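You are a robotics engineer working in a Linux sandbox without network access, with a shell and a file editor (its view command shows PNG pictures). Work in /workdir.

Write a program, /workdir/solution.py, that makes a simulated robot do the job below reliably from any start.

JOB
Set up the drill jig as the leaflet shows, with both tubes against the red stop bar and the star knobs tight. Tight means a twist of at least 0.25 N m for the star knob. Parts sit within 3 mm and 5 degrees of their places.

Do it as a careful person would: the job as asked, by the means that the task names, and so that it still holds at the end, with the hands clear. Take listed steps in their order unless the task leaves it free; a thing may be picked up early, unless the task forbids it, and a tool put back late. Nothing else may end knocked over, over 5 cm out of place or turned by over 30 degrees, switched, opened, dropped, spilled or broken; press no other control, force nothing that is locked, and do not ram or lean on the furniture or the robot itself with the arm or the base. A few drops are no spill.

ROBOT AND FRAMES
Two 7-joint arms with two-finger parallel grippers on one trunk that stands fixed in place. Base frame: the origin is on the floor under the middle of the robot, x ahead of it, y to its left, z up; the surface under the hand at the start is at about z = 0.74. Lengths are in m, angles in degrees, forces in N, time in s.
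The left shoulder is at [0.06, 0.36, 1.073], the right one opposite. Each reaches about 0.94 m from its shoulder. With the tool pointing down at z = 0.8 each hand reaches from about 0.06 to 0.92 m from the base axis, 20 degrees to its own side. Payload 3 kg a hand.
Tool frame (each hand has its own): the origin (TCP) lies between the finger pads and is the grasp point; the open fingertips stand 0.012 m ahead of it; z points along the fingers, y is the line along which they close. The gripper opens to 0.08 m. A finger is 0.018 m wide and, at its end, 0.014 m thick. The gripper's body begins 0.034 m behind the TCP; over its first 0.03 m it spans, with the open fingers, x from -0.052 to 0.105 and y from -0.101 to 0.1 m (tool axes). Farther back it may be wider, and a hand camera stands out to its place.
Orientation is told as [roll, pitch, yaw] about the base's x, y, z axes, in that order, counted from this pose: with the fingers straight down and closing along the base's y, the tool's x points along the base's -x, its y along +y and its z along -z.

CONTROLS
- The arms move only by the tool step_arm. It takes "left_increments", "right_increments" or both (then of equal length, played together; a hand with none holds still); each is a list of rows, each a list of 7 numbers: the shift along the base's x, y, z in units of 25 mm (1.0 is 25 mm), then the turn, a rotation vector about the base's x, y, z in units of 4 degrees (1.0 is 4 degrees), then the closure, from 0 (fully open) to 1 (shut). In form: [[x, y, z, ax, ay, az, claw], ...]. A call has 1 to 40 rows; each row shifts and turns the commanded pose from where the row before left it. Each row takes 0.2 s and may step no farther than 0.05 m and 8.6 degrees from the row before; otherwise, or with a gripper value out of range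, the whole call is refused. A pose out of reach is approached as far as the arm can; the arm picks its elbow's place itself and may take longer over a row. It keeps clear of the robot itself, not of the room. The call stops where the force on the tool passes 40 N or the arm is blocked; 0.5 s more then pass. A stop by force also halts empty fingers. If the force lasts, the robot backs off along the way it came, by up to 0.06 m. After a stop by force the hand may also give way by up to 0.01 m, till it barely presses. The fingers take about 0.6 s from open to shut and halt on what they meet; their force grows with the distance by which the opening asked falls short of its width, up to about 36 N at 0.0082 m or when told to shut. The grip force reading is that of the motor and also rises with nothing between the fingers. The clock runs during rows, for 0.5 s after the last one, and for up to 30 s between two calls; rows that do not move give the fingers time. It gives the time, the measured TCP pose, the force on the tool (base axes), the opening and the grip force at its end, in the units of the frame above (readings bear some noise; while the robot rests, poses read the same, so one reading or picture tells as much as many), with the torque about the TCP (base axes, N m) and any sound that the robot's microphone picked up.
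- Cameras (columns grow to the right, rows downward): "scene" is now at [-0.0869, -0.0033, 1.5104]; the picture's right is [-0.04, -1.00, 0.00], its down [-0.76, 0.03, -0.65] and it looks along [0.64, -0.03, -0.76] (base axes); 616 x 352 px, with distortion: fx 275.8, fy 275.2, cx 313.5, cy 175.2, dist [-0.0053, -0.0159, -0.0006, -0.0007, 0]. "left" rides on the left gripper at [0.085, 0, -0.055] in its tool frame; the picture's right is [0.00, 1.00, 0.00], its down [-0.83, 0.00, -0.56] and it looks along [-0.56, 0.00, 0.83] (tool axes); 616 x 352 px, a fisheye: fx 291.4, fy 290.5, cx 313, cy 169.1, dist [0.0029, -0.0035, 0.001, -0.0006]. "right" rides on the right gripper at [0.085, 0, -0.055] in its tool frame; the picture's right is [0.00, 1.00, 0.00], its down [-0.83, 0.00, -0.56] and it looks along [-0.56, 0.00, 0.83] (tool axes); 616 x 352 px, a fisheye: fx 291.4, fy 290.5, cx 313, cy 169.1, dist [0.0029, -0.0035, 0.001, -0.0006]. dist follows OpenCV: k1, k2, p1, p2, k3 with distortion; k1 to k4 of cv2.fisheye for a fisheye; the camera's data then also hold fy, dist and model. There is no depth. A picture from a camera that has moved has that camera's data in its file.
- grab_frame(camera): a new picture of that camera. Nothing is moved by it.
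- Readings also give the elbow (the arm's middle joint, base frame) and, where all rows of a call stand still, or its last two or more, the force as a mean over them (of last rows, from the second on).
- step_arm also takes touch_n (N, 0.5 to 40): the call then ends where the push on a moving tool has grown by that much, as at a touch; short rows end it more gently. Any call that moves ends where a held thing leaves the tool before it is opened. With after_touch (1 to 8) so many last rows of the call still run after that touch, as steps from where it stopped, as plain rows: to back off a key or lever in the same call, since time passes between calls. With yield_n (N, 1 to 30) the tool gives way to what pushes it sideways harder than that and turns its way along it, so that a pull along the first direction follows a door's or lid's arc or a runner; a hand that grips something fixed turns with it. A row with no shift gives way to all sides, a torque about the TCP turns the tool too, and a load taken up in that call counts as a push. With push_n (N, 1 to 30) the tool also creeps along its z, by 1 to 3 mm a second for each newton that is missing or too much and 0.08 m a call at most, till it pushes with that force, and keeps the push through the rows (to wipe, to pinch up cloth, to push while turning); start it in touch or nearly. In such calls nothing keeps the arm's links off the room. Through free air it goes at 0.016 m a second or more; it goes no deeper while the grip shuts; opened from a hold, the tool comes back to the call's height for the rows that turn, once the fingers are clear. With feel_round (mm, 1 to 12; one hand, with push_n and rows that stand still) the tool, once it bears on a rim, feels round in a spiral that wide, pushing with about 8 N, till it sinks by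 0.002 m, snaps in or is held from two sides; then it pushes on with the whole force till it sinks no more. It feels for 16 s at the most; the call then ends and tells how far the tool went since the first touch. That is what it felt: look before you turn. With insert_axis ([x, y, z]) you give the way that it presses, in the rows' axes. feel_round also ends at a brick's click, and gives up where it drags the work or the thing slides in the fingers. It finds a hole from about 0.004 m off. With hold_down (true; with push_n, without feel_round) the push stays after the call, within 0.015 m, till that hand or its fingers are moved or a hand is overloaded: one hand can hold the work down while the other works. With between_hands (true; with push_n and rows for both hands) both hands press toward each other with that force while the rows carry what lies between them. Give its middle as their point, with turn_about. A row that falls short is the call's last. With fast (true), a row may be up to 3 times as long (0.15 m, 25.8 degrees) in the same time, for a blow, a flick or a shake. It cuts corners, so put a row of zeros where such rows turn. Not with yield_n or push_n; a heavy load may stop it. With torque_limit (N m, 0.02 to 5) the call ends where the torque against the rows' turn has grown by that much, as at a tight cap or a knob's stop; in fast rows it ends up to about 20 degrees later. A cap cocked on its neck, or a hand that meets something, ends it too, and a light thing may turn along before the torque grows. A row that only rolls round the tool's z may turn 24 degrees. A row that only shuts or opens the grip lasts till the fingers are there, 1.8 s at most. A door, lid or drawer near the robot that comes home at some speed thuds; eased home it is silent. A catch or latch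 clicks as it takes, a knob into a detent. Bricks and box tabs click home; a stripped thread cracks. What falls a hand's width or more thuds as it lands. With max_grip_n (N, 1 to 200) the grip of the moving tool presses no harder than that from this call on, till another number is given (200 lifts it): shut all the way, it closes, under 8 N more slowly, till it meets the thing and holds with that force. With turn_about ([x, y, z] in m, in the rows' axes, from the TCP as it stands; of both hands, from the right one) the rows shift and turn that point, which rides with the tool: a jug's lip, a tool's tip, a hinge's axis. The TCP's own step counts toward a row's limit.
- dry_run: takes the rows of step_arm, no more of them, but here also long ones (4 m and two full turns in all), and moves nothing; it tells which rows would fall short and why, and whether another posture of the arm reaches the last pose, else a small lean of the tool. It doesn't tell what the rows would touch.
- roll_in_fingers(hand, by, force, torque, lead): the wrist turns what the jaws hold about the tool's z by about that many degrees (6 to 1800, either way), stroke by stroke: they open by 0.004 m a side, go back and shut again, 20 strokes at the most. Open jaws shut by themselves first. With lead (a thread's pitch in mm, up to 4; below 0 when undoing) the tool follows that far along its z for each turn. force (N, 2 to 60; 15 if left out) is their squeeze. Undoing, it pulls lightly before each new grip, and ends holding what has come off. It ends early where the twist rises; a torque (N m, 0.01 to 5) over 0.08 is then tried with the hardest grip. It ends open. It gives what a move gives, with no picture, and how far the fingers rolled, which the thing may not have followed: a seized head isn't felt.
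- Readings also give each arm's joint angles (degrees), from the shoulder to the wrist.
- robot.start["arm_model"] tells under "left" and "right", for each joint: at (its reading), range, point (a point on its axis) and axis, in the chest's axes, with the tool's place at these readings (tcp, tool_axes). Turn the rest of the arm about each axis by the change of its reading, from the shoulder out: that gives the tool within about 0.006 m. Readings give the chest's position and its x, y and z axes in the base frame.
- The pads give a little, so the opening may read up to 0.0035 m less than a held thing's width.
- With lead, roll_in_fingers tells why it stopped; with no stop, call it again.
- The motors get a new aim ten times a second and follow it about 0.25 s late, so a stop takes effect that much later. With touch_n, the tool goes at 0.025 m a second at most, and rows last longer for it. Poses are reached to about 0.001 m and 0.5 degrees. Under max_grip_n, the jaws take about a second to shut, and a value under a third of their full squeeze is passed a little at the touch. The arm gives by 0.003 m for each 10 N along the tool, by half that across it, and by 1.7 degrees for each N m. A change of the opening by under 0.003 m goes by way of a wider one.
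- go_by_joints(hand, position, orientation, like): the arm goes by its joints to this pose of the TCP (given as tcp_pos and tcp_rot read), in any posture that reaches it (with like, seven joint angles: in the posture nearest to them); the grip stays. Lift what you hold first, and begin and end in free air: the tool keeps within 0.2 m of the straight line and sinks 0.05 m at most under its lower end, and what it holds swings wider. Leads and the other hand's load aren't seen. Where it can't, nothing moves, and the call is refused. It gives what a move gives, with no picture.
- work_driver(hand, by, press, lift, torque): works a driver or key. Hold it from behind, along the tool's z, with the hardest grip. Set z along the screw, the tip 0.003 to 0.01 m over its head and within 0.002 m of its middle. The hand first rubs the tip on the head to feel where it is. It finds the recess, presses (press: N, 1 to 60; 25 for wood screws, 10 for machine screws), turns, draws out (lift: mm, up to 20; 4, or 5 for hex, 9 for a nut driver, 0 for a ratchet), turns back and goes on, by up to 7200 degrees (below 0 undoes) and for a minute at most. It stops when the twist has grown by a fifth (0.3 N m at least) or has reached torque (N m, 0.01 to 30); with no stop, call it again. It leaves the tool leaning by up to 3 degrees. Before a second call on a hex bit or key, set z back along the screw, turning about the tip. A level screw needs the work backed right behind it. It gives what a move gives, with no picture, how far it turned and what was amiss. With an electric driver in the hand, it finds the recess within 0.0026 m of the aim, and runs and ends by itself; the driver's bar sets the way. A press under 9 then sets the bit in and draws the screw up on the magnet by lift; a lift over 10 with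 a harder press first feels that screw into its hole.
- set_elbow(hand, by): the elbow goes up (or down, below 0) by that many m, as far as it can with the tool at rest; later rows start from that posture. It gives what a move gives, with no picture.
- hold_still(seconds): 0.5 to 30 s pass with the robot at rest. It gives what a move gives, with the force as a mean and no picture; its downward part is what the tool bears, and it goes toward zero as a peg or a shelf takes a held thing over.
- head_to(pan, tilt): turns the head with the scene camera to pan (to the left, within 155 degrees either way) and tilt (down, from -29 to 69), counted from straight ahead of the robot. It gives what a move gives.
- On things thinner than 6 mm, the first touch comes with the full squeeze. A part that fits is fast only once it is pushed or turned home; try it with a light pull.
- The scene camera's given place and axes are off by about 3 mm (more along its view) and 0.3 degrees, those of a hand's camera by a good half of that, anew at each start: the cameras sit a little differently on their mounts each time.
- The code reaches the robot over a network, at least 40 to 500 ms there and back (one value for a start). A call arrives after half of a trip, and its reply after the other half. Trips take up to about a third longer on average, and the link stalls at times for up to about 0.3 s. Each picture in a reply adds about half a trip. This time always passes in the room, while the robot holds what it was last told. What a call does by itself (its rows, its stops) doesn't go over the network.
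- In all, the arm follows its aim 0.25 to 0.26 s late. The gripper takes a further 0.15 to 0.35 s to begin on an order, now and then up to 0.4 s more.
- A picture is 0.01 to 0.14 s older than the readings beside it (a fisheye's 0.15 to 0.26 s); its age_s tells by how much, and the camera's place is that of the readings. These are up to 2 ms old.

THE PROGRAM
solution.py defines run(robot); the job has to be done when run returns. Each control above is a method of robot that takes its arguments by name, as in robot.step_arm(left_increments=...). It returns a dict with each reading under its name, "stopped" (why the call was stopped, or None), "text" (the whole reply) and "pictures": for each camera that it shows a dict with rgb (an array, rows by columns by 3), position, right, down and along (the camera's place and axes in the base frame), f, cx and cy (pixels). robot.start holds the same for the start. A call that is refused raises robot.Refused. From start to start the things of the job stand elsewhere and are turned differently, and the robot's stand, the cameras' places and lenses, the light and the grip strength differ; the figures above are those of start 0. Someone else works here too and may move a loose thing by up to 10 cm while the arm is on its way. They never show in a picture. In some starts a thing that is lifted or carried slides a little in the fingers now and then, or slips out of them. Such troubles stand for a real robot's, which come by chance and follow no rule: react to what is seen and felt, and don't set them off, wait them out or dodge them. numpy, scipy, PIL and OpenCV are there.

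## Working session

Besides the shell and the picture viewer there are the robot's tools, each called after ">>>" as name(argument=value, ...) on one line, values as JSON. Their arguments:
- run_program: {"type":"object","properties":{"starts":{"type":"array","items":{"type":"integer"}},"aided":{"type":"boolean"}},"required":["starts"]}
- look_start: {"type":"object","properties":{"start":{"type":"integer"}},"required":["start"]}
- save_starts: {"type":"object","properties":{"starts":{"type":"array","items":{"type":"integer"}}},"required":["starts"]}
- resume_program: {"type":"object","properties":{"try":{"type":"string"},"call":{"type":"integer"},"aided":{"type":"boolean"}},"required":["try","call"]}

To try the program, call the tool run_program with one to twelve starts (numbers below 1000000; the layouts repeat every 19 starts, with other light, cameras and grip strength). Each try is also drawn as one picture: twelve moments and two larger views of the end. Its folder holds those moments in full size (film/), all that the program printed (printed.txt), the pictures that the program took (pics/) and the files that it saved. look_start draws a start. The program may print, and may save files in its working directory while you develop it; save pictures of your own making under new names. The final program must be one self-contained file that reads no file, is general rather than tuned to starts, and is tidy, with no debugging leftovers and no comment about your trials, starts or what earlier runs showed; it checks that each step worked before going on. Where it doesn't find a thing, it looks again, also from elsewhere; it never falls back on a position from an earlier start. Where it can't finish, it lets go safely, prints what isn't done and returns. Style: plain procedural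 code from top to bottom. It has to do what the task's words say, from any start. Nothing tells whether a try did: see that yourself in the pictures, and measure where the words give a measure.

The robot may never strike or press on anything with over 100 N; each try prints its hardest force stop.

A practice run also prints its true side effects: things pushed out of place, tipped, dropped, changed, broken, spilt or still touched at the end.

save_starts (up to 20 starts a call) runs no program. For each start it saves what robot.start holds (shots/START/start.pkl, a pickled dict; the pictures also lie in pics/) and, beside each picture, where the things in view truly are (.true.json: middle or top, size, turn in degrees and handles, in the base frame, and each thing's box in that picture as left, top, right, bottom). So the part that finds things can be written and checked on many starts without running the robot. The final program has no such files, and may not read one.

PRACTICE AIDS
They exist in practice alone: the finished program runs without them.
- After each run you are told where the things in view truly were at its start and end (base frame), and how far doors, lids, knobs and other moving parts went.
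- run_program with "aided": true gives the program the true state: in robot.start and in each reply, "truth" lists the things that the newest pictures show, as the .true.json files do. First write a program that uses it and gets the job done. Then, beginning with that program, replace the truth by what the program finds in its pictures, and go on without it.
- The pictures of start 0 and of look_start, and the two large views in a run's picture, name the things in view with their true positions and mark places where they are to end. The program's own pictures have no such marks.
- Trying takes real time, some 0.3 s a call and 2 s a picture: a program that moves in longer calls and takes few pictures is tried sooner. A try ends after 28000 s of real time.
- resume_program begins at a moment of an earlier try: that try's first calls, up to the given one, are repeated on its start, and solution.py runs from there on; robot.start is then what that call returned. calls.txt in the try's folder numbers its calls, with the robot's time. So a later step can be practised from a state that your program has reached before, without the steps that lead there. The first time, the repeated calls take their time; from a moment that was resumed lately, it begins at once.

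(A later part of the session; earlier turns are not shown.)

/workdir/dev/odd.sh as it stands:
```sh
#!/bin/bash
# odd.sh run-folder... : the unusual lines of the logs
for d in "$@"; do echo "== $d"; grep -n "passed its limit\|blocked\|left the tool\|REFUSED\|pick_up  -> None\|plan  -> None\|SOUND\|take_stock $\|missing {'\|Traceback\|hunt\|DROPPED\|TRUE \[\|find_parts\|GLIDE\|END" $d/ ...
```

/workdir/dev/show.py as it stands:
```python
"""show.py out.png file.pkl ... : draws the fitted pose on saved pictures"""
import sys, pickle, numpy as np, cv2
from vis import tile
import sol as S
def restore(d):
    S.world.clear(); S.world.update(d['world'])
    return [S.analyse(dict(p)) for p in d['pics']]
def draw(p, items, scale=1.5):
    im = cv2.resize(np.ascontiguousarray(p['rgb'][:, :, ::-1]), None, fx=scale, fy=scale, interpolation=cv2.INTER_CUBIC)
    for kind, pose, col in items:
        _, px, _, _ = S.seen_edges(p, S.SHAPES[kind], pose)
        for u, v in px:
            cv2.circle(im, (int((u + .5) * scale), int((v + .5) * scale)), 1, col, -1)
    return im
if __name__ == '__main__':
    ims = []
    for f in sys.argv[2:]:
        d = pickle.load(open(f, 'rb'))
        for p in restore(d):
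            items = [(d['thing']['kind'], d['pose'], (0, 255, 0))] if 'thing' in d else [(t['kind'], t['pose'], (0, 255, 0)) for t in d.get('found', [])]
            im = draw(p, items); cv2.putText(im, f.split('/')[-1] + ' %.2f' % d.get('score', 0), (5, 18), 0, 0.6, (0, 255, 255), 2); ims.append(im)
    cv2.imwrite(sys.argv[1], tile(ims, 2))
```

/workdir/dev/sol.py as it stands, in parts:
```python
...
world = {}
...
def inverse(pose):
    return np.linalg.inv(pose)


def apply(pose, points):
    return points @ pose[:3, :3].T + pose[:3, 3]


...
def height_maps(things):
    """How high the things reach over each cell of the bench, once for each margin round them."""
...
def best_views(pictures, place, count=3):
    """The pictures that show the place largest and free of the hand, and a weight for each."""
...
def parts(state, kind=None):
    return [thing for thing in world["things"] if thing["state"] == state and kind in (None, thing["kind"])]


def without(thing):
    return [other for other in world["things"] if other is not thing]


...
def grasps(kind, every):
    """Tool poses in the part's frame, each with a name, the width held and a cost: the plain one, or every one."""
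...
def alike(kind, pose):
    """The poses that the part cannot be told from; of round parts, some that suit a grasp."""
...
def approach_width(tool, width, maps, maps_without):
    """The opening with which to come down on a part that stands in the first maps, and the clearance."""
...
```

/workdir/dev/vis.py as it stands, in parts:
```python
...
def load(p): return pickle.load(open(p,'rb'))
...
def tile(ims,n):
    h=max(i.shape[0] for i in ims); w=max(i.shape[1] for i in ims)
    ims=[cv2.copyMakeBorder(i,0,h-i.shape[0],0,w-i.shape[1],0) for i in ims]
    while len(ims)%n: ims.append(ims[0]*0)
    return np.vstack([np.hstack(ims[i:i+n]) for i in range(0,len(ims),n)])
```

>>> run_program(starts=[39,43,45,47,48,49], aided=true)

```text
start 39: the program ran to its end; ended at 1737 s after 955 calls; force stops 0; side effects: none; picture: runs/022_start39/film.png
truly, at the start (base frame, m): tube saddle middle [0.487, 0.212, 0.755], turned -178.0 degrees; tube saddle middle [0.53, 0.329, 0.755], turned 45.0 degrees; tube saddle middle [0.549, 0.153, 0.755], turned 167.0 degrees; tube saddle middle [0.564, 0.45, 0.755], turned -31.0 degrees; stop bar middle [0.63, 0.345, 0.762], turned -148.0 degrees; undrilled tube middle [0.69, -0.2, 0.77], turned -90.0 degrees; undrilled tube middle [0.75, -0.2, 0.77], turned -90.0 degrees; clamp strap middle [0.77, 0.298, 0.748], turned 12.0 degrees; drill bush middle [0.483, -0.015, 0.751], turned 10.0 degrees; drill bush middle [0.836, -0.099, 0.751], turned -85.0 degrees; clamp strap middle [0.537, 0.608, 0.748], turned -53.0 degrees; drill bush middle [0.806, 0.054, 0.751], turned -63.0 degrees; drill bush middle [0.763, 0.019, 0.751], turned 67.0 degrees; star knob middle [0.546, -0.01, 0.758], turned 99.0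 degrees; star knob middle [0.475, -0.168, 0.758], turned 168.0 degrees; leaflet middle [0.986, 0.015, 0.873], turned -93.0 degrees
truly, at the end (base frame, m): tube saddle middle [0.636, 0.02, 0.771], turned 90.0 degrees; tube saddle middle [0.636, 0.18, 0.771], turned 90.0 degrees; tube saddle middle [0.704, 0.18, 0.771], turned -90.0 degrees; tube saddle middle [0.704, 0.02, 0.771], turned -90.0 degrees; stop bar middle [0.67, 0.21, 0.779], turned 90.0 degrees; undrilled tube middle [0.704, 0.102, 0.79], turned -90.0 degrees; undrilled tube middle [0.636, 0.102, 0.79], turned 90.0 degrees; clamp strap middle [0.67, 0.058, 0.807], turned -89.0 degrees; drill bush middle [0.704, 0.141, 0.815], turned -38.0 degrees; drill bush middle [0.636, 0.144, 0.815], turned -55.0 degrees; clamp strap middle [0.67, 0.142, 0.807], turned 89.0 degrees; drill bush middle [0.705, 0.059, 0.815], turned 102.0 degrees; star knob middle [0.546, -0.01, 0.758], turned 99.0 degrees; star knob middle [0.475, -0.168, 0.758], turned 168.0 degrees
Not done: the brass bush at (-34, -42) mm on the plate.
Not done: the star knob at (0, 42) mm on the plate.
Not done: the star knob at (0, -42) mm on the plate.

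start 43: the program ran to its end; ended at 1231 s after 625 calls; force stops 2, the hardest at 44 N; side effects: none; picture: runs/022_start43/film.png
truly, at the start (base frame, m): tube saddle middle [0.539, 0.316, 0.755], turned -82.0 degrees; tube saddle middle [0.637, 0.396, 0.755], turned -68.0 degrees; tube saddle middle [0.54, 0.431, 0.755], turned -167.0 degrees; tube saddle middle [0.419, 0.213, 0.755], turned 51.0 degrees; stop bar middle [0.739, 0.281, 0.762], turned 152.0 degrees; undrilled tube middle [0.64, -0.2, 0.77], turned -90.0 degrees; undrilled tube middle [0.826, -0.328, 0.753], turned 30.0 degrees; clamp strap middle [0.606, 0.575, 0.748], turned -102.0 degrees; drill bush middle [0.433, -0.115, 0.751], turned -127.0 degrees; drill bush middle [0.431, -0.071, 0.751], turned -180.0 degrees; clamp strap middle [0.423, 0.451, 0.748], turned 158.0 degrees; drill bush middle [0.459, 0.118, 0.751], turned 144.0 degrees; drill bush middle [0.779, -0.123, 0.751], turned -66.0 degrees; star knob middle [0.508, -0.114, 0.763], turned 133.0 degrees; star knob middle [0.487, -0.294, 0.758], turned 61.0 degrees
truly, at the end (base frame, m): tube saddle middle [0.654, 0.02, 0.771], turned -90.0 degrees; tube saddle middle [0.586, 0.18, 0.771], turned 90.0 degrees; tube saddle middle [0.722, 0.053, 0.752], turned -108.0 degrees; tube saddle middle [0.654, 0.18, 0.771], turned 90.0 degrees; stop bar middle [0.739, 0.281, 0.762], turned 152.0 degrees; undrilled tube middle [0.598, 0.405, 0.752], turned 30.0 degrees; undrilled tube middle [0.826, -0.328, 0.753], turned 30.0 degrees; clamp strap middle [0.606, 0.575, 0.748], turned -102.0 degrees; drill bush middle [0.433, -0.115, 0.751], turned -127.0 degrees; drill bush middle [0.431, -0.071,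 0.751], turned -180.0 degrees; clamp strap middle [0.423, 0.451, 0.748], turned 158.0 degrees; drill bush middle [0.459, 0.118, 0.751], turned 144.0 degrees; drill bush middle [0.779, -0.123, 0.751], turned -66.0 degrees; star knob middle [0.508, -0.114, 0.763], turned 133.0 degrees; star knob middle [0.487, -0.294, 0.758], turned 61.0 degrees
Not done: the saddle at (-34, -80) mm on the plate.
Not done: the stop bar at (0, 108.5) mm on the plate.
Not done: the tube at (34, 1) mm on the plate.
Not done: the tube at (-34, 1) mm on the plate.
Not done: the strap at (0, 42) mm on the plate.
Not done: the strap at (0, -42) mm on the plate.
Not done: the black bush at (34, 42) mm on the plate.
Not done: the black bush at (-34, 42) mm on the plate.
Not done: the brass bush at (34, -42) mm on the plate.
Not done: the brass bush at (-34, -42) mm on the plate.
Not done: the star knob at (0, 42) mm on the plate.
Not done: the star knob at (0, -42) mm on the plate.

start 45: the program ran to its end; ended at 3124 s after 1759 calls; force stops 10, the hardest at 48 N; side effects: none; picture: runs/022_start45/film.png
truly, at the start (base frame, m): tube saddle middle [0.429, 0.266, 0.755], turned -30.0 degrees; tube saddle middle [0.695, 0.113, 0.755], turned -156.0 degrees; tube saddle middle [0.576, 0.338, 0.755], turned 24.0 degrees; tube saddle middle [0.462, 0.431, 0.755], turned -47.0 degrees; stop bar middle [0.657, 0.295, 0.762], turned 170.0 degrees; undrilled tube middle [0.59, -0.25, 0.77], turned -90.0 degrees; undrilled tube middle [0.744, -0.279, 0.755], turned -13.0 degrees; clamp strap middle [0.479, 0.536, 0.748], turned -48.0 degrees; drill bush middle [0.367, -0.156, 0.751], turned 78.0 degrees; drill bush middle [0.434, 0.015, 0.751], turned 21.0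 degrees; clamp strap middle [0.399, 0.1, 0.748], turned -125.0 degrees; drill bush middle [0.435, -0.053, 0.751], turned -30.0 degrees; drill bush middle [0.51, -0.395, 0.751], turned 110.0 degrees; star knob middle [0.449, -0.2, 0.763], turned -90.0 degrees; star knob middle [0.463, -0.316, 0.763], turned -58.0 degrees; leaflet middle [0.881, 0.085, 0.873], turned -86.0 degrees
truly, at the end (base frame, m): tube saddle middle [0.604, 0.13, 0.771], turned 90.0 degrees; tube saddle middle [0.536, 0.13, 0.771], turned 90.0 degrees; tube saddle middle [0.536, -0.03, 0.771], turned 90.0 degrees; tube saddle middle [0.604, -0.03, 0.771], turned 90.0 degrees; stop bar middle [0.57, 0.159, 0.778], turned 90.0 degrees; undrilled tube middle [0.626, -0.43, 0.752], turned -30.0 degrees; undrilled tube middle [0.604, 0.018, 0.784], turned 89.0 degrees; clamp strap middle [0.479, 0.536, 0.748], turned -48.0 degrees; drill bush middle [0.367, -0.156, 0.751], turned 78.0 degrees; drill bush middle [0.434, 0.015, 0.751], turned 21.0 degrees; clamp strap middle [0.399, 0.1, 0.748], turned -125.0 degrees; drill bush middle [0.435, -0.053, 0.751], turned -30.0 degrees; drill bush middle [0.51, -0.395, 0.751], turned 110.0 degrees; star knob middle [0.449, -0.2, 0.763], turned -90.0 degrees; star knob middle [0.463, -0.316, 0.763], turned -58.0 degrees
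Not done: the tube at (34, 1) mm on the plate.
Not done: the tube at (-34, 1) mm on the plate.
Not done: the strap at (0, 42) mm on the plate.
Not done: the strap at (0, -42) mm on the plate.
Not done: the black bush at (34, 42) mm on the plate.
Not done: the black bush at (-34, 42) mm on the plate.
Not done: the brass bush at (34, -42) mm on the plate.
Not done: the brass bush at (-34, -42) mm on the plate.
Not done: the star knob at (0, 42) mm on the plate.
Not done: the star knob at (0, -42) mm on the plate.

start 47: the program ran to its end; ended at 2281 s after 1118 calls; force stops 0; side effects: none; picture: runs/022_start47/film.png
truly, at the start (base frame, m): tube saddle middle [0.534, 0.278, 0.755], turned 20.0 degrees; tube saddle middle [0.493, 0.358, 0.755], turned 45.0 degrees; tube saddle middle [0.456, 0.234, 0.755], turned -7.0 degrees; tube saddle middle [0.612, 0.401, 0.755], turned 40.0 degrees; stop bar middle [0.743, 0.431, 0.762], turned -58.0 degrees; undrilled tube middle [0.69, -0.2, 0.77], turned -90.0 degrees; undrilled tube middle [0.837, -0.239, 0.752], turned -94.0 degrees; clamp strap middle [0.515, 0.559, 0.748], turned -102.0 degrees; drill bush middle [0.471, -0.046, 0.751], turned 164.0 degrees; drill bush middle [0.738, -0.089, 0.751], turned 170.0 degrees; clamp strap middle [0.615, 0.303, 0.748], turned 147.0 degrees; drill bush middle [0.611, -0.321, 0.751], turned 26.0 degrees; drill bush middle [0.458, -0.174, 0.751], turned 52.0 degrees; star knob middle [0.536, -0.131, 0.763], turned 15.0 degrees; star knob middle [0.546, -0.209, 0.763], turned -152.0 degrees; leaflet middle [0.904, 0.098, 0.873], turned -92.0 degrees
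truly, at the end (base frame, m): tube saddle middle [0.636, 0.18, 0.771], turned -90.0 degrees; tube saddle middle [0.636, 0.02, 0.771], turned -90.0 degrees; tube saddle middle [0.704, 0.18, 0.771], turned -90.0 degrees; tube saddle middle [0.704, 0.02, 0.771], turned 90.0 degrees; stop bar middle [0.67, 0.209, 0.778], turned 90.0 degrees; undrilled tube middle [0.704, 0.101, 0.79], turned -90.0 degrees; undrilled tube middle [0.636, 0.101, 0.79], turned -90.0 degrees; clamp strap middle [0.67, 0.059, 0.811], turned -90.0 degrees; drill bush middle [0.705, 0.142, 0.815], turned -22.0 degrees; drill bush middle [0.636, 0.143, 0.815], turned 37.0 degrees; clamp strap middle [0.67, 0.142, 0.807], turned -91.0 degrees; drill bush middle [0.867, -0.176, 0.749], turned 95.0 degrees; drill bush middle [0.704, 0.059, 0.817], turned 67.0 degrees; star knob middle [0.536, -0.131, 0.763], turned 15.0 degrees; star knob middle [0.546, -0.209, 0.763], turned -152.0 degrees
Not done: the brass bush at (-34, -42) mm on the plate.
Not done: the star knob at (0, 42) mm on the plate.
Not done: the star knob at (0, -42) mm on the plate.

start 48: the program ran to its end; ended at 996 s after 463 calls; force stops 0; side effects: none; picture: runs/022_start48/film.png
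truly, at the start (base frame, m): tube saddle middle [0.708, 0.383, 0.755], turned 160.0 degrees; tube saddle middle [0.43, 0.024, 0.755], turned 99.0 degrees; tube saddle middle [0.485, 0.321, 0.755], turned -179.0 degrees; tube saddle middle [0.431, 0.121, 0.755], turned -81.0 degrees; stop bar middle [0.636, 0.202, 0.762], turned -91.0 degrees; undrilled tube middle [0.59, -0.3, 0.77], turned -90.0 degrees; undrilled tube middle [0.65, -0.3, 0.77], turned -90.0 degrees; clamp strap middle [0.697, 0.113, 0.748], turned 42.0 degrees; drill bush middle [0.463, -0.209, 0.756], turned 93.0 degrees; drill bush middle [0.362, -0.321, 0.751], turned -5.0 degrees; clamp strap middle [0.492, 0.203, 0.748], turned -119.0 degrees; drill bush middle [0.392, -0.125, 0.751], turned -41.0 degrees; drill bush middle [0.446, -0.104, 0.751], turned 5.0 degrees; star knob middle [0.387, -0.197, 0.758], turned -169.0 degrees; star knob middle [0.392, -0.392, 0.758], turned -116.0 degrees; leaflet middle [0.875, -0.084, 0.873], turned -94.0 degrees
truly, at the end (base frame, m): tube saddle middle [0.604, -0.08, 0.771], turned 90.0 degrees; tube saddle middle [0.536, -0.08, 0.771], turned -90.0 degrees; tube saddle middle [0.536, 0.08, 0.771], turned -89.0 degrees; tube saddle middle [0.604, 0.08, 0.771], turned -90.0 degrees; stop bar middle [0.555, 0.175, 0.748], turned 91.0 degrees; undrilled tube middle [0.59, -0.3, 0.77], turned -90.0 degrees; undrilled tube middle [0.65, -0.3, 0.77], turned -90.0 degrees; clamp strap middle [0.425, 0.264, 0.748], turned 60.0 degrees; drill bush middle [0.463, -0.209, 0.756], turned 93.0 degrees; drill bush middle [0.362, -0.321, 0.751], turned -5.0 degrees; clamp strap middle [0.47, 0.382, 0.748], turned -60.0 degrees; drill bush middle [0.392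, -0.125, 0.751], turned -41.0 degrees; drill bush middle [0.446, -0.104, 0.751], turned 5.0 degrees; star knob middle [0.387, -0.197, 0.758], turned -169.0 degrees; star knob middle [0.392, -0.392, 0.758], turned -116.0 degrees
Not done: the stop bar at (0, 108.5) mm on the plate.
Not done: the tube at (34, 1) mm on the plate.
Not done: the tube at (-34, 1) mm on the plate.
Not done: the strap at (0, 42) mm on the plate.
Not done: the strap at (0, -42) mm on the plate.
Not done: the black bush at (34, 42) mm on the plate.
Not done: the black bush at (-34, 42) mm on the plate.
Not done: the brass bush at (34, -42) mm on the plate.
Not done: the brass bush at (-34, -42) mm on the plate.
Not done: the star knob at (0, 42) mm on the plate.
Not done: the star knob at (0, -42) mm on the plate.

start 49: the program ran to its end; ended at 1176 s after 607 calls; force stops 0; side effects: none; picture: runs/022_start49/film.png
truly, at the start (base frame, m): tube saddle middle [0.558, 0.358, 0.755], turned 94.0 degrees; tube saddle middle [0.44, 0.117, 0.755], turned 57.0 degrees; tube saddle middle [0.777, 0.51, 0.755], turned 55.0 degrees; tube saddle middle [0.604, 0.238, 0.755], turned 106.0 degrees; stop bar middle [0.755, 0.153, 0.762], turned 16.0 degrees; undrilled tube middle [0.515, -0.197, 0.757], turned 92.0 degrees; undrilled tube middle [0.7, -0.25, 0.77], turned -90.0 degrees; clamp strap middle [0.453, 0.279, 0.748], turned 9.0 degrees; drill bush middle [0.49, 0.178, 0.751], turned 176.0 degrees; drill bush middle [0.605, -0.392, 0.751], turned 0.0 degrees; clamp strap middle [0.568, 0.54, 0.748], turned -136.0 degrees; drill bush middle [0.468, -0.052, 0.751], turned -144.0 degrees; drill bush middle [0.425, -0.041, 0.751], turned 9.0 degrees; star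 knob middle [0.398, -0.16, 0.758], turned 65.0 degrees; star knob middle [0.462, -0.256, 0.758], turned -140.0 degrees
truly, at the end (base frame, m): tube saddle middle [0.586, -0.03, 0.771], turned -90.0 degrees; tube saddle middle [0.586, 0.13, 0.771], turned 90.0 degrees; tube saddle middle [0.654, -0.03, 0.771], turned 90.0 degrees; tube saddle middle [0.654, 0.13, 0.771], turned -90.0 degrees; stop bar middle [0.62, 0.16, 0.779], turned 90.0 degrees; undrilled tube middle [0.515, -0.197, 0.757], turned 92.0 degrees; undrilled tube middle [0.654, 0.052, 0.791], turned -90.0 degrees; clamp strap middle [0.453, 0.279, 0.748], turned 9.0 degrees; drill bush middle [0.49, 0.178, 0.751], turned 176.0 degrees; drill bush middle [0.605, -0.392, 0.751], turned 0.0 degrees; clamp strap middle [0.568, 0.54, 0.748], turned -136.0 degrees; drill bush middle [0.468, -0.052, 0.751], turned -144.0 degrees; drill bush middle [0.425, -0.041, 0.751], turned 9.0 degrees; star knob middle [0.55, 0.278, 0.758], turned -45.0 degrees; star knob middle [0.517, -0.413, 0.758], turned 165.0 degrees
Not done: the tube at (-34, 1) mm on the plate.
Not done: the strap at (0, 42) mm on the plate.
Not done: the strap at (0, -42) mm on the plate.
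Not done: the black bush at (34, 42) mm on the plate.
Not done: the black bush at (-34, 42) mm on the plate.
Not done: the brass bush at (34, -42) mm on the plate.
Not done: the brass bush at (-34, -42) mm on the plate.
Not done: the star knob at (0, 42) mm on the plate.
Not done: the star knob at (0, -42) mm on the plate.
```

```bash
cd /workdir && W=150 N=34 dev/odd.sh runs/022_start39 runs/022_start43 runs/022_start48 runs/022_start49
```

```text
== runs/022_start39
8:[49 90s] take_stock 
35:    [107 205s] DROPPED at row 19 LP[-11.6, 139.2, 90.0][9, -13, -161] F[-0.2, -0.6, -0.2] op0.0 g34
41:  [122 231s] hunt saddle TRUE [-20, 131, 15] tilt 0 | 0.58/1.7/0
42:  [134 263s] hunt close saddle TRUE [-20, 131, 15] tilt 0 | 0.63/1.7/0
151:    [344 620s] DROPPED at row 6 RP[-8.4, -224.8, 87.7][1, 16, 90] F[0.7, -0.6, -0.4] op0.0 g34
156:  [359 640s] hunt tube TRUE [-65, -258, 10] tilt 124 | 0.73/1.7/0
161:  [363 647s] pick_up  -> None 
164:  [375 667s] hunt tube TRUE [-65, -258, 10] tilt 124 | 
165:  [375 667s] take_stock 
205:    [476 840s] DROPPED at row 22 LP[32.4, 54.3, 139.0][-11, 15, -171] F[0.7, 0.3, 0.0] op0.0 g33
211:  [490 865s] hunt strap TRUE [74, 30, 23] tilt 42 | 0.70/1.7/42L  0.31/24.6/24L
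212:  [502 902s] hunt close strap TRUE [74, 30, 23] tilt 42 | 0.43/10.7/41L
213:  [514 925s] hunt close strap TRUE [74, 30, 23] tilt 42 | 0.49/5.0/37L
240:    [561 1020s] DROPPED at row 22 LP[-79.2, 249.7, 91.7][-6, 20, -39] F[-0.7, 0.0, -1.0] op0.0 g22
245:  [576 1043s] hunt strap TRUE [-52, 270, -3] tilt 90 | 0.77/2.0/89
246:  [588 1074s] hunt close strap TRUE [-52, 270, -3] tilt 90 | 0.78/1.8/90
261:  [623 1136s] hunt strap TRUE [-124, 247, 33] tilt 90 | 0.68/2.2/90
262:  [635 1163s] hunt close strap TRUE [-124, 247, 33] tilt 90 | 0.68/2.2/90
288:    [684 1253s] DROPPED at row 15 LP[-124.2, -17.5, 96.8][9, 9, 176] F[0.2, 0.0, 0.3] op0.0 g33
293:  [699 1279s] hunt black bush TRUE [-120, -21, -5] tilt 0 | 0.91/1.8/0  0.26/124.6/0  0.26/152.6/179
294:  [711 1303s] hunt close black bush TRUE [-120, -21, -5] tilt 0 | 0.88/1.7/0
337:    [790 1447s] DROPPED at row 21 LP[42.3, -46.8, 140.2][12, 15, -170] F[0.0, 0.1, 1.2] op0.0 g34
343:  [804 1472s] hunt brass bush TRUE [64, -61, 9] tilt 90 | 0.49/1.4/89
344:  [816 1500s] hunt close brass bush TRUE [64, -61, 9] tilt 90 | 0.54/1.3/89
365: [857 1583s] plan  -> None cpu5
366: [857 1583s] take_stock 
373: [905 1654s] plan  -> None cpu5
374: [905 1654s] take_stock 
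381: [953 1727s] plan  -> None cpu5
383:[955 1737s] END
== runs/022_start43
8:[49 92s] take_stock 
35:    [112 213s] DROPPED at row 17 LP[32.9, 89.0, 89.7][12, -22, -139] F[0.5, 0.0, -0.6] op0.1 g16
41:  [127 239s] hunt saddle TRUE [32, 85, 15] tilt 0 | 0.47/2.3/0
42:  [139 272s] hunt close saddle TRUE [32, 85, 15] tilt 0 | 0.55/2.2/0
65:    [183 355s] DROPPED at row 18 LP[65.7, -36.8, 89.3][-10, -1, -19] F[0.3, -0.8, -0.6] op0.1 g16
71:  [198 378s] hunt saddle TRUE [56, -69, 12] tilt 90 | 0.45/1.7/89  0.26/182.6/0  0.26/194.3/0
72:  [210 411s] hunt close saddle TRUE [56, -69, 12] tilt 90 | 0.49/2.0/89L
73:  [223 438s] hunt close saddle TRUE [56, -69, 12] tilt 90 | 0.26/204.0/90
74:  [235 460s] hunt close saddle TRUE [56, -69, 12] tilt 90 | 
79:  [240 481s] pick_up  -> None 
83:  [252 502s] hunt saddle TRUE [56, -69, 12] tilt 90 | 0.31/1.9/89L  0.30/181.9/179  0.26/176.0/179
84:  [264 534s] hunt close saddle TRUE [56, -69, 12] tilt 90 | 0.38/2.0/89L
85:  [277 560s] hunt close saddle TRUE [56, -69, 12] tilt 90 | 0.41/182.4/0
86:  [289 582s] hunt close saddle TRUE [56, -69, 12] tilt 90 | 0.29/186.3/0
96:   [310 623s] step_arm {} LP[36.6, -80.6, 35.9][0, -1, 0] F[-1.7, 1.6, 1.8] op24.0 g23 STOP stopped in row 1 (left hand): the force on the tool pas
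99:   [317 632s] step_arm {} LP[36.9, -80.6, 35.9][0, -1, 0] F[-0.2, 0.4, 2.7] op24.0 g23 STOP stopped in row 1 (left hand): the force on the tool pas
165:  [431 848s] pick_up  -> None 
168:  [444 869s] hunt tube TRUE [18, -300, 14] tilt 0 | 0.75/2.5/0
187:  [472 928s] pick_up  -> None 
190:  [484 947s] hunt saddle TRUE [76, -60, 12] tilt 90 | 0.48/3.2/90  0.37/28.4/87L
191:  [497 983s] hunt close saddle TRUE [76, -60, 12] tilt 90 | 0.64/1.3/89
197:  [513 1021s] pick_up  -> None 
200:  [526 1044s] hunt saddle TRUE [100, -47, -4] tilt 90 | 0.56/2.0/90
201:  [538 1074s] hunt close saddle TRUE [100, -47, -4] tilt 90 | 0.63/2.1/90
203: [538 1074s] plan  -> None 
204: [538 1074s] take_stock 
219: [581 1138s] plan  -> None 
220: [581 1138s] take_stock 
235: [623 1211s] plan  -> None 
237:[625 1230s] END
== runs/022_start48
8:[49 102s] take_stock 
81:    [182 373s] DROPPED at row 16 RP[-140.4, -43.7, 87.6][-9, -4, 123] F[-1.0, -0.4, -0.1] op0.0 g31
86:  [197 397s] hunt saddle TRUE [-130, -33, -1] tilt 0 | 0.73/1.1/0  0.37/136.3/89  0.32/142.1/89
87:  [209 428s] hunt close saddle TRUE [-130, -33, -1] tilt 0 | 0.73/0.9/0
112:    [258 526s] DROPPED at row 21 LP[8.6, 121.8, 112.5][-5, 20, 0] F[0.5, -0.5, -0.2] op0.0 g32
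118:  [273 551s] hunt stop bar TRUE [-12, 156, 4] tilt 114 | 0.76/2.7/113L
119:  [285 592s] hunt close stop bar TRUE [-12, 156, 4] tilt 114 | 0.87/2.1/113L
136:  [308 658s] pick_up  -> None 
140:  [320 680s] hunt stop bar TRUE [-13, 176, -8] tilt 90 | 0.74/1.6/90L
141:  [332 716s] hunt close stop bar TRUE [-13, 176, -8] tilt 90 | 0.86/1.8/90L
155: [354 769s] plan  -> None cpu5
156: [354 769s] take_stock 
182: [418 906s] plan  -> None cpu4
183: [418 906s] take_stock 
197: [461 975s] plan  -> None cpu4
199:[463 996s] END
== runs/022_start49
8:[49 90s] take_stock 
52:    [132 248s] DROPPED at row 7 LP[-116.9, -41.3, 87.5][9, 7, -151] F[-0.7, 0.4, -0.8] op0.0 g16
57:  [147 273s] hunt saddle TRUE [-107, -51, -1] tilt 0 | 0.70/0.9/0  0.38/198.8/76L  0.35/160.7/89
58:  [160 306s] hunt close saddle TRUE [-107, -51, -1] tilt 0 | 0.73/0.9/0
81:    [206 391s] DROPPED at row 20 LP[-37.6, 116.2, 86.8][3, -4, -179] F[1.6, -0.3, 0.8] op0.0 g14
87:  [221 417s] hunt saddle TRUE [-19, 179, -1] tilt 180 | 0.67/0.3/179
88:  [233 447s] hunt close saddle TRUE [-19, 179, -1] tilt 180 | 0.70/0.9/179
111:    [272 524s] DROPPED at row 10 LP[-33.5, 206.1, 104.8][-10, 15, -34] F[-0.1, -1.5, 0.6] op0.2 g16
116:  [287 547s] hunt saddle TRUE [-22, 179, -4] tilt 90 | 0.60/0.5/90  0.27/264.6/138L
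117:  [299 580s] hunt close saddle TRUE [-22, 179, -4] tilt 90 | 0.63/0.6/90
132:  [334 643s] hunt saddle TRUE [-51, 237, -1] tilt 0 | 0.81/0.6/0  0.29/245.6/89  0.29/233.7/89
133:  [346 675s] hunt close saddle TRUE [-51, 237, -1] tilt 0 | 0.84/0.7/0
207: [470 927s] plan  -> None 
208: [470 927s] take_stock 
234: [542 1052s] plan  -> None 
235: [542 1052s] take_stock 
259: [605 1166s] plan  -> None 
261:[607 1176s] END
```

```bash
cd /workdir && W=150 N=60 dev/odd.sh runs/022_start45 runs/022_start47
```

```text
== runs/022_start45
8:[49 95s] take_stock 
51:    [141 269s] DROPPED at row 23 LP[58.6, -77.6, 87.8][-4, 25, -3] F[-1.2, 0.0, -0.3] op0.0 g31
57:  [156 293s] hunt saddle TRUE [64, -61, 12] tilt 90 | 0.44/1.9/90  0.30/191.5/179
58:  [168 327s] hunt close saddle TRUE [64, -61, 12] tilt 90 | 0.47/2.3/90L
59:  [180 350s] hunt close saddle TRUE [64, -61, 12] tilt 90 | 0.47/197.4/52L
92: [242 454s] plan  -> None 
93: [242 454s] take_stock 
94:  [285 520s] hunt saddle TRUE [77, -55, 12] tilt 90 | 0.46/3.6/89L  0.41/607.5/89  0.35/664.7/141L
95:  [296 569s] hunt close saddle TRUE [77, -55, 12] tilt 90 | 0.58/2.3/90
96:  [308 593s] hunt close saddle TRUE [77, -55, 12] tilt 90 | 0.35/605.9/90
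97:  [321 621s] hunt close saddle TRUE [77, -55, 12] tilt 90 | 
118:    [337 653s] step_arm {} LP[178.6, 54.2, 118.1][0, 15, -116] F[0.4, 1.1, 0.2] op0.0 g31 STOP stopped in row 12 (left hand): the held thing left 
123:  [352 682s] hunt saddle TRUE [160, 41, -4] tilt 90 | 0.61/1.7/90  0.27/173.1/0  0.25/104.1/90
124:  [364 720s] hunt close saddle TRUE [160, 41, -4] tilt 90 | 0.62/1.3/89
125:  [377 746s] hunt close saddle TRUE [160, 41, -4] tilt 90 | 0.26/172.7/9L  0.26/171.3/0
126:  [390 774s] hunt close saddle TRUE [160, 41, -4] tilt 90 | 0.32/110.5/167L
141:  [422 843s] hunt saddle TRUE [-67, 205, -4] tilt 90 | 0.67/1.7/89  0.39/249.2/55L
142:  [434 870s] hunt close saddle TRUE [-67, 205, -4] tilt 90 | 0.64/1.4/90
157:  [470 933s] hunt saddle TRUE [-32, 236, -1] tilt 0 | 0.79/2.0/0  0.41/261.4/55L
158:  [482 962s] hunt close saddle TRUE [-32, 236, -1] tilt 0 | 0.82/1.9/0
197:    [554 1089s] DROPPED at row 21 RP[51.2, -40.8, 114.1][0, -23, 77] F[-0.8, -0.4, 1.2] op0.0 g28
203:  [569 1113s] hunt tube TRUE [40, -39, 29] tilt 106 | 0.65/190.6/5
223:  [617 1194s] hunt tube TRUE [41, -39, 29] tilt 102 | 0.99/447.4/0
233:   [633 1225s] step_arm {} RP[34.8, -1.6, 59.7][-1, 0, 90] F[-0.4, 1.2, -3.6] op24.5 g40 STOP stopped in row 4 (right hand): the force on the tool
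254:    [672 1289s] step_arm {} RP[201.5, -437.5, 122.2][0, 0, 125] F[0.2, -0.6, 0.0] op0.0 g31 STOP stopped in row 23 (right hand): the held thing le
259:  [687 1315s] hunt tube TRUE [37, -39, 29] tilt 101 | 0.95/362.0/0
271:   [713 1357s] GLIDE MISS right [-0.5 -3.5 -7.3] [-0.5  0.3 -0.3] P[602.9, 30.7, 816.8][0, 0, 90] [  8.9  45.6  30.   97.6 -30.2  44.5 -37. ] t: 1
272:   [715 1359s] step_arm {} RP[35.9, -21.5, 61.2][0, -1, 90] F[1.1, -0.1, -1.3] op23.8 g40 STOP stopped in row 1 (right hand): the force on the too
310:    [781 1475s] step_arm {} RP[159.2, -486.9, 54.4][0, 0, 136] F[-1.1, -0.4, 0.1] op0.0 g31 STOP stopped in row 29 (right hand): the held thing le
315:  [796 1502s] hunt tube TRUE [36, -38, 29] tilt 101 | 0.97/466.7/0
323:    [814 1535s] step_arm {} RP[52.3, -144.9, 62.5][0, 0, 71] F[-0.3, -2.4, -2.7] op24.2 g40 STOP stopped in row 25 (right hand): the force on the 
335:  [836 1569s] hunt tube TRUE [36, -32, 28] tilt 101 | 1.00/450.4/0
337: [836 1569s] take_stock 
338:  [879 1631s] hunt tube TRUE [36, -32, 28] tilt 101 | 
339:  [921 1698s] hunt tube TRUE [36, -32, 28] tilt 101 | 
340:  [968 1778s] hunt tube TRUE [36, -32, 28] tilt 101 | 
351: [968 1778s] missing {'tube': 1}
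360:   [987 1834s] step_arm {} RP[37.5, -0.9, 61.0][30, 0, 90] F[0.9, -0.3, -0.2] op24.1 g40 STOP stopped in row 3 (right hand): the force on the tool
388:  [1040 1923s] hunt tube TRUE [36, -33, 28] tilt 101 | 0.99/449.9/0
432:   [1124 2065s] GLIDE MISS right [ -2.9  -1.3 -11.2] [-0.5  0.1 -0.2] P[607.8, 48.4, 817.7][30, 0, 90] [ 30.6  61.1   2.3  58.7  13.7  86.1 -62.2]
450:   [1153 2115s] step_arm {} RP[38.2, -3.7, 52.3][29, 2, 89] F[1.5, 0.0, 0.9] op24.5 g40 STOP stopped in row 4 (right hand): the force on the tool 
461:  [1180 2155s] hunt tube TRUE [37, -35, 29] tilt 101 | 1.00/440.8/0
471:   [1198 2193s] step_arm {} RP[41.2, -7.5, 53.1][30, 0, 90] F[1.0, -0.8, -2.4] op24.3 g40 STOP stopped in row 3 (right hand): the force on the too
482:  [1225 2233s] hunt tube TRUE [37, -35, 29] tilt 101 | 1.00/448.5/0
497:   [1258 2287s] step_arm {'touch_n': 4} RP[58.0, -480.6, 0.5][0, 0, 150] F[0.9, 0.1, -2.7] op24.5 g40 STOP stopped in row 9 (right hand): the forc
502:  [1274 2310s] hunt tube TRUE [37, -36, 29] tilt 101 | 1.00/441.4/0
539:  [1351 2436s] hunt tube TRUE [36, -36, 29] tilt 101 | 1.00/436.4/0
541: [1351 2436s] take_stock 
542:  [1394 2493s] hunt tube TRUE [36, -36, 29] tilt 101 | 
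543:  [1436 2562s] hunt tube TRUE [36, -36, 29] tilt 101 | 
544:  [1482 2640s] hunt tube TRUE [36, -36, 29] tilt 101 | 
555: [1482 2640s] missing {'tube': 1}
581:   [1540 2755s] step_arm {} RP[39.8, -6.8, 52.1][30, 1, 90] F[1.5, -0.8, -0.5] op24.4 g40 STOP stopped in row 4 (right hand): the force on the too
592:  [1567 2795s] hunt tube TRUE [37, -36, 29] tilt 101 | 0.99/447.0/0
612:  [1610 2871s] hunt tube TRUE [36, -36, 29] tilt 101 | 0.99/445.9/0
632:  [1656 2945s] hunt tube TRUE [36, -36, 29] tilt 101 | 0.99/446.4/0
642:   [1675 2985s] step_arm {} RP[38.6, -1.5, 59.5][30, -1, 90] F[-0.6, 0.2, -2.7] op24.1 g40 STOP stopped in row 3 (right hand): the force on the to
646:    [1684 2998s] step_arm {} RP[63.5, -484.5, 46.7][1, 0, 150] F[-0.1, 1.3, 0.4] op0.0 g30 STOP stopped in row 33 (right hand): the held thing lef
651:  [1699 3020s] hunt tube TRUE [37, -37, 29] tilt 101 | 0.96/474.3/0
659:    [1712 3048s] step_arm {} RP[60.0, -142.3, 59.7][25, 0, 70] F[0.1, -4.5, -3.7] op24.3 g40 STOP stopped in row 24 (right hand): the force on the
== runs/022_start47
8:[49 101s] take_stock 
84:    [203 403s] DROPPED at row 10 LP[-193.9, 39.3, 88.1][1, 22, -101] F[-0.3, -1.0, 0.0] op0.0 g29
89:  [218 430s] hunt saddle TRUE [-191, 50, -1] tilt 0 | 0.79/2.5/0
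90:  [230 460s] hunt close saddle TRUE [-191, 50, -1] tilt 0 | 0.79/2.1/0
130:    [311 623s] DROPPED at row 15 RP[83.9, -202.2, 113.1][-19, -4, 89] F[0.3, -0.3, 0.0] op0.2 g32
135:  [326 649s] hunt tube TRUE [80, -196, 15] tilt 80 | 0.80/2.6/10
158:  [365 740s] pick_up  -> None 
161:  [377 760s] hunt tube TRUE [93, -196, 10] tilt 40 | 0.74/2.1/8
169:    [394 797s] DROPPED at row 10 RP[34.6, -133.1, 130.4][-22, 2, 79] F[-0.6, -0.3, -0.3] op0.1 g32
174:  [408 820s] hunt tube TRUE [91, -147, 10] tilt 98 | 0.86/3.5/8
201:    [462 936s] DROPPED at row 18 LP[-100.1, 27.7, 116.1][-11, -18, -138] F[0.1, 0.0, -0.2] op0.1 g32
206:  [477 964s] hunt strap TRUE [-129, 40, -8] tilt 180 | 0.98/1.3/0  0.40/40.0/88L
207:  [489 999s] hunt close strap TRUE [-129, 40, -8] tilt 180 | 0.96/1.3/0
308:  [657 1326s] pick_up  -> None 
311:  [670 1350s] hunt strap TRUE [-41, 263, -8] tilt 180 | 0.89/2.2/0  0.27/56.2/89
312:  [682 1381s] hunt close strap TRUE [-41, 263, -8] tilt 180 | 0.87/2.0/0
393:  [831 1697s] pick_up  -> None 
396:  [843 1720s] hunt black bush TRUE [-15, -181, -7] tilt 90 | 0.66/2.3/90  0.32/190.1/0  0.30/217.9/36L
397:  [855 1746s] hunt close black bush TRUE [-15, -181, -7] tilt 90 | 0.68/1.7/89
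438:    [952 1956s] SOUND {'heard': 'thud'}
439:    [954 1960s] DROPPED at row 18 RP[130.9, -255.6, 190.2][-3, 4, 124] F[-0.1, 0.4, -0.3] op0.1 g24
444:  [969 1987s] hunt brass bush TRUE [197, -275, -8] tilt 90 | 0.68/1.8/90
445:  [981 2016s] hunt close brass bush TRUE [197, -275, -8] tilt 90 | 0.66/1.7/90
464: [1020 2095s] plan  -> None cpu5
465: [1020 2095s] take_stock 
472: [1068 2183s] plan  -> None cpu5
473: [1068 2183s] take_stock 
480: [1116 2270s] plan  -> None cpu5
482:[1118 2280s] END
```

```bash
cd /workdir && sed -n '8,26p;180,235p' runs/022_start49/log.txt | cut -c1-210; ls runs/022_start49/*.pkl | tail -8
```

```text
[49 90s] take_stock 
[92 144s] take_stock  -> None cpu20
[92 144s]     stop bar:looseP[754.2, 152.5, 739.9][0, 0, 16]
[92 144s]     strap:looseP[451.9, 278.6, 739.9][0, 0, 8]
[92 144s]     strap:looseP[567.3, 540.6, 739.9][0, 0, 45]
[92 144s]     tube:looseP[699.0, -251.1, 771.1][1, 0, 0]
[92 144s]     tube:looseP[514.4, -197.7, 758.5][0, 0, 1]
[92 144s]     star knob:looseP[397.2, -160.6, 739.9][0, 0, 5]
[92 144s]     star knob:looseP[461.1, -256.4, 739.9][0, 0, 40]
[92 144s]     saddle:looseP[602.7, 237.7, 739.9][0, 0, 106]
[92 144s]     saddle:looseP[439.3, 116.6, 739.9][0, 0, 57]
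[92 144s]     saddle:looseP[776.9, 510.8, 739.9][0, 0, 55]
[92 144s]     saddle:looseP[556.9, 357.2, 739.9][0, 0, 95]
[92 144s]     brass bush:looseP[466.8, -52.9, 739.9][0, 0, 0]
[92 144s]     brass bush:looseP[424.2, -40.5, 739.9][0, 0, -1]
[92 144s]     black bush:looseP[489.4, 178.1, 739.9][0, 0, 0]
[92 144s]     black bush:looseP[604.6, -392.7, 739.9][0, 0, 0]
[92 144s] missing {}
[92 144s] fetch_out_early 
[425 826s] do_step  -> True 
[425 826s] do_step ((tube, -34, 1, 34.2, 0))
 [425 826s] plan  -> (10.9, star knob:looseP[461.1, -256.4, 739.9][0, 0, 40], {right c0.0 w35/55 P[461.1, -256.4, 775.4][0, 0, -35]}, {right c0.0 w35/42 P[515.3, -414.7, 775.4][0, 0, -90]}, False) cpu9
 [425 826s] move_part 
   [430 844s] refit star knob 1 moved [-0.5  0.2  0. ] [-0.  -0.  -0.4] score 0.74 P[460.6, -256.2, 739.9][0, 0, 40]
   [437 858s] step_arm {'touch_n': 5} RP[-158.5, -305.8, 19.9][0, 0, -35] F[0.2, -0.2, 0.7] op55.1 g0  
  [438 861s] pick_up  -> P[-0.1, 0.0, 35.4][-180, 0, -90] 
   [439 861s] TRUE in hand star knob [-0.4  2.1 -0.7] tilt 0 yaw -140.0 op35.0
   [441 868s] carry  -> True 
   [442 868s] TRUE in hand star knob [0.8 0.9 0. ] tilt 0 yaw 165.0 op35.0
   [443 870s] step_arm {'touch_n': 4} RP[-103.0, -463.2, 20.1][0, 0, -90] F[0.3, 0.0, -0.1] op35.0 g20 STOP stopped in row 8 (right hand): touch 
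  [443 870s] set_down  -> {right c0.0 w35/42 P[515.3, -414.7, 775.4][0, 0, -90]} 
  [447 874s] refit star knob 1 moved [0.6 1.4 0. ] [-0.   0.  43.9] score 0.85 P[515.9, -413.2, 739.9][0, 0, -136]
 [447 874s] move_part  -> True 
 [447 874s] plan  -> (20.2, star knob:looseP[397.2, -160.6, 739.9][0, 0, 5], {right c0.3 w35/55 P[397.2, -160.6, 775.4][0, 0, -160]}, {right c0.3 w35/42 P[425.3, -226.7, 775.4][0, 0, -45]}, False) cpu6
 [447 874s] move_part 
   [451 890s] refit star knob 1 moved [ 0.8 -1.   0. ] [ 0.  -0.  -0.4] score 0.67 P[397.9, -161.6, 739.9][0, 0, 5]
   [456 903s] step_arm {'touch_n': 5} RP[-220.6, -210.4, 20.5][0, 0, -160] F[1.4, -0.2, 0.0] op54.9 g0  
  [459 907s] pick_up  -> P[-0.3, 0.0, 36.1][-180, 0, -90] 
   [460 907s] TRUE in hand star knob [ 0.7 -1.8 -0.7] tilt 0 yaw 65.0 op35.2
    [461 907s] dry_run: {'stopped': None, 'text': 'right hand would fall short: row 20, 21, 22, 23, 24, 25 (row 20: joint 7 at its end (1 is at 
   [464 920s] carry  -> True 
   [465 920s] TRUE in hand star knob [-0.2  1.8 -0.5] tilt 0 yaw -179.0 op35.2
   [466 922s] step_arm {'touch_n': 4} RP[-192.0, -273.2, 20.4][0, 0, -45] F[-0.1, -0.5, 0.3] op35.2 g20 STOP stopped in row 9 (right hand): touch 
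  [466 922s] set_down  -> {right c0.3 w35/42 P[425.3, -226.7, 775.4][0, 0, -45]} 
  [470 927s] refit star knob 1 moved [2.2 3.9 0. ] [-0.  -0.  16.4] score 0.84 P[427.5, -222.8, 739.9][0, 0, -119]
 [470 927s] move_part  -> True 
 [470 927s] plan  -> None 
 [470 927s] take_stock 
 [514 988s] take_stock  -> None cpu12
 [514 988s]     strap:looseP[452.3, 279.2, 739.9][0, 0, 8]
 [514 988s]     strap:looseP[567.4, 540.1, 739.9][0, 0, 44]
 [514 988s]     tube:looseP[514.4, -197.8, 758.6][0, 0, 1]
 [514 988s]     star knob:looseP[515.5, -414.0, 739.9][0, 0, 45]
 [514 988s]     star knob:looseP[428.1, -223.4, 739.9][0, 0, 3]
 [514 988s]     brass bush:looseP[424.2, -40.7, 739.9][0, 0, -1]
 [514 988s]     brass bush:looseP[466.8, -52.8, 739.9][0, 0, 0]
 [514 988s]     black bush:looseP[604.6, -392.7, 739.9][0, 0, -1]
 [514 988s]     black bush:looseP[489.7, 178.0, 739.9][0, 0, -1]
 [514 988s] missing {}
 [514 988s] plan  -> (13.3, star knob:looseP[428.1, -223.4, 739.9][0, 0, 3], {right c0.2 w35/55 P[428.1, -223.4, 775.4][0, 0, -72]}, {right c0.0 w35/42 P[431.3, -114.7, 775.4][0, 0, 180]}, False) cpu6
 [514 988s] move_part 
   [519 1014s] refit star knob 1 moved [0.1 0.7 0. ] [-0.   0.  -0.4] score 0.83 P[428.1, -222.7, 739.9][0, 0, 2]
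   [527 1028s] step_arm {'touch_n': 5} RP[-191.7, -271.1, 18.7][0, 0, -72] F[-0.4, -1.0, 0.4] op54.9 g0  
  [530 1033s] pick_up  -> P[-0.1, 0.0, 36.1][-180, 0, -90] 
   [531 1033s] TRUE in hand star knob [ 0.   1.7 -0.5] tilt 1 yaw -178.0 op35.3
    [532 1033s] dry_run: {'stopped': None, 'text': 'right hand would fall short: row 17, 18, 19, 20, 21, 22, 23, 24, 25 (row 17: joint 7 at its e
    [533 1033s] dry_run: {'stopped': None, 'text': 'right hand would fall short: row 19, 20, 21, 22, 23, 24, 25 (row 19: joint 7 at its end (1 is
   [536 1046s] carry  -> True 
   [537 1046s] TRUE in hand star knob [-0.6 -1.7 -0.4] tilt 1 yaw 74.0 op35.3
   [538 1048s] step_arm {'touch_n': 4} RP[-185.5, -166.2, 20.1][0, 0, 180] F[0.8, 0.7, 0.3] op35.3 g20 STOP stopped in row 8 (right hand): touch 
  [538 1048s] set_down  -> {right c0.0 w35/42 P[431.3, -114.7, 775.4][0, 0, 180]} 
  [542 1052s] refit star knob 1 moved [-0.  -1.4  0. ] [ 0.  -0.  43.4] score 0.82 P[431.3, -116.1, 739.9][0, 0, 133]
 [542 1052s] move_part  -> True 
 [542 1052s] plan  -> None 
 [542 1052s] take_stock 
runs/022_start49/survey_585.pkl
runs/022_start49/world_00_call92.pkl
runs/022_start49/world_01_call114.pkl
runs/022_start49/world_02_call187.pkl
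runs/022_start49/world_03_call255.pkl
runs/022_start49/world_04_call371.pkl
runs/022_start49/world_05_call393.pkl
runs/022_start49/world_06_call425.pkl
```

View /workdir/runs/022_start49/film.png

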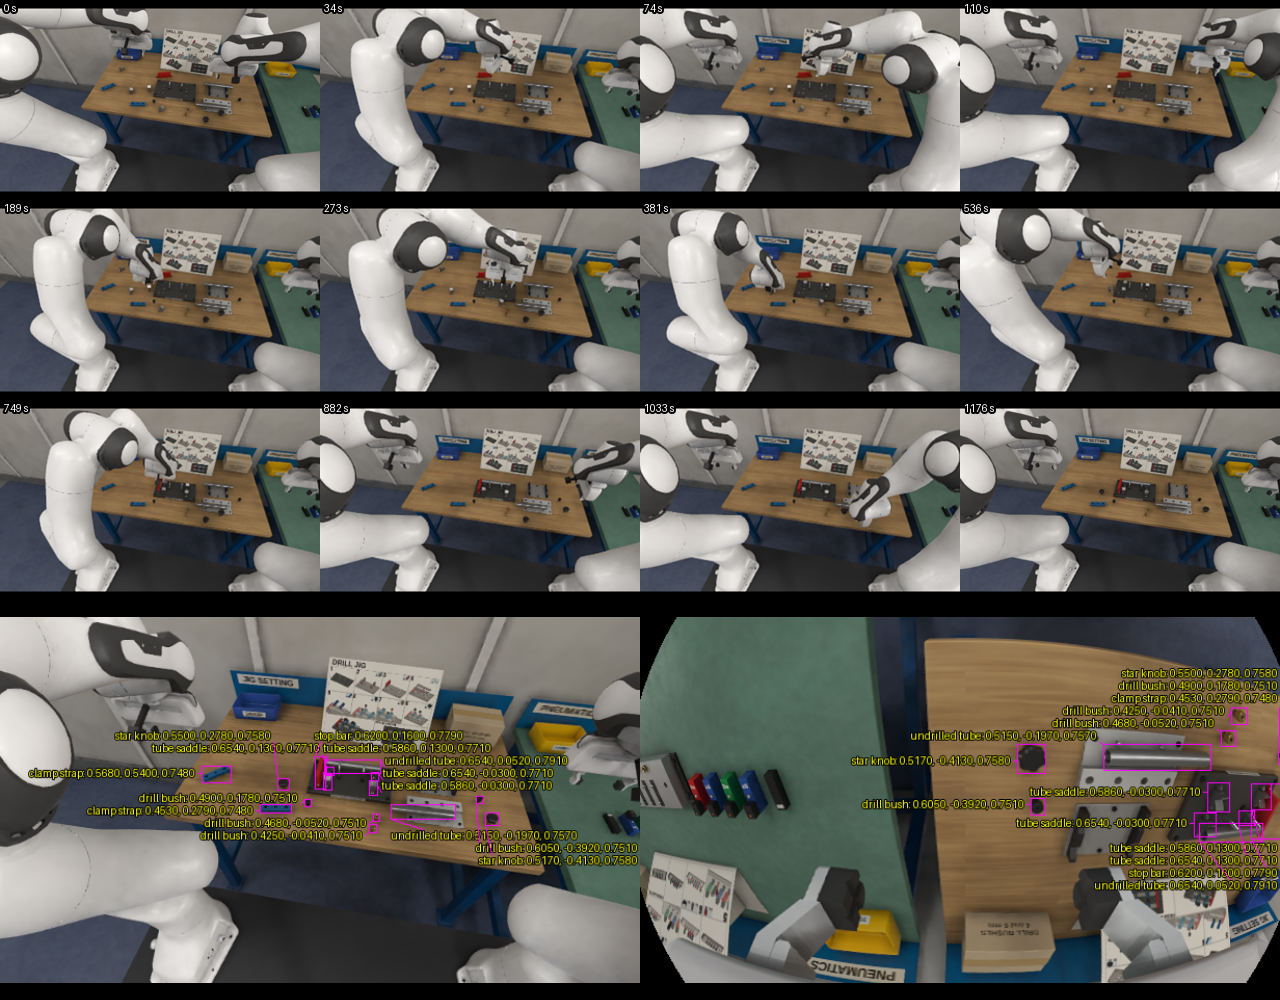

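```bash
cd /workdir/dev && cat > t26.py <<'EOF'
import sys, pickle, numpy as np, cv2
from sol import *
import sol as S
from show import restore, draw
from vis import tile
d=pickle.load(open('../runs/022_start49/survey_585.pkl','rb')); pics=restore(d)
w=pickle.load(open('../runs/022_start49/world_06_call425.pkl','rb')); world.update(w); world['maps']=height_maps(world['things'])
for t in world['things']:
    if t['kind'] in('small rack','tube rack','tube'): print(t['kind'],np.round(t['pose'][:3,3]*1000,1),np.round(Rotation.from_matrix(t['pose'][:3,:3]).as_euler('xyz',degrees=True),1))
tube=parts('loose','tube')[0]; rack=parts('fixed','small rack')[0]
print('tube in rack',np.round(apply(inverse(rack['pose']),tube['pose'][:3,3])*1000,1))
maps=height_maps(without(tube))
for name,g,wd,c in grasps('tube',True):
    if name[1][1]==0 and (name[2]<=45 or name[2]>=315):
        print(name,[ (approach_width(p@g,wd,world['maps'],maps)[1]) for p in alike('tube',tube['pose'])[:5]])
        if name[2]>=5 and name[2]<315: break
views,_=best_views(pics,tube['pose'][:3,3],4)
cv2.imwrite('../my/h3.png',tile([draw(p,[(t['kind'],t['pose'],(0,255,0)) for t in (tube,rack)],1.2) for p in views],2))
EOF
python3 t26.py
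```

```text
small rack [ 529.2 -240.9  739.9] [-0.   0.  -0.1]
tube rack [ 668.5 -250.9  739.9] [-0.  -0.  -0.3]
tube [653.3  50.2 790.1] [ 0.1 -0.  -0.1]
tube [ 514.4 -197.7  758.5] [ 0.2 -0.   1.3]
tube in rack [-14.9  43.3  18.6]
(0, (0, 0, 0), 0) [-1, -1, -1, -1, -1]
(0, (0, 0, 0), 5) [-1, -1, -1, -1, -1]
```

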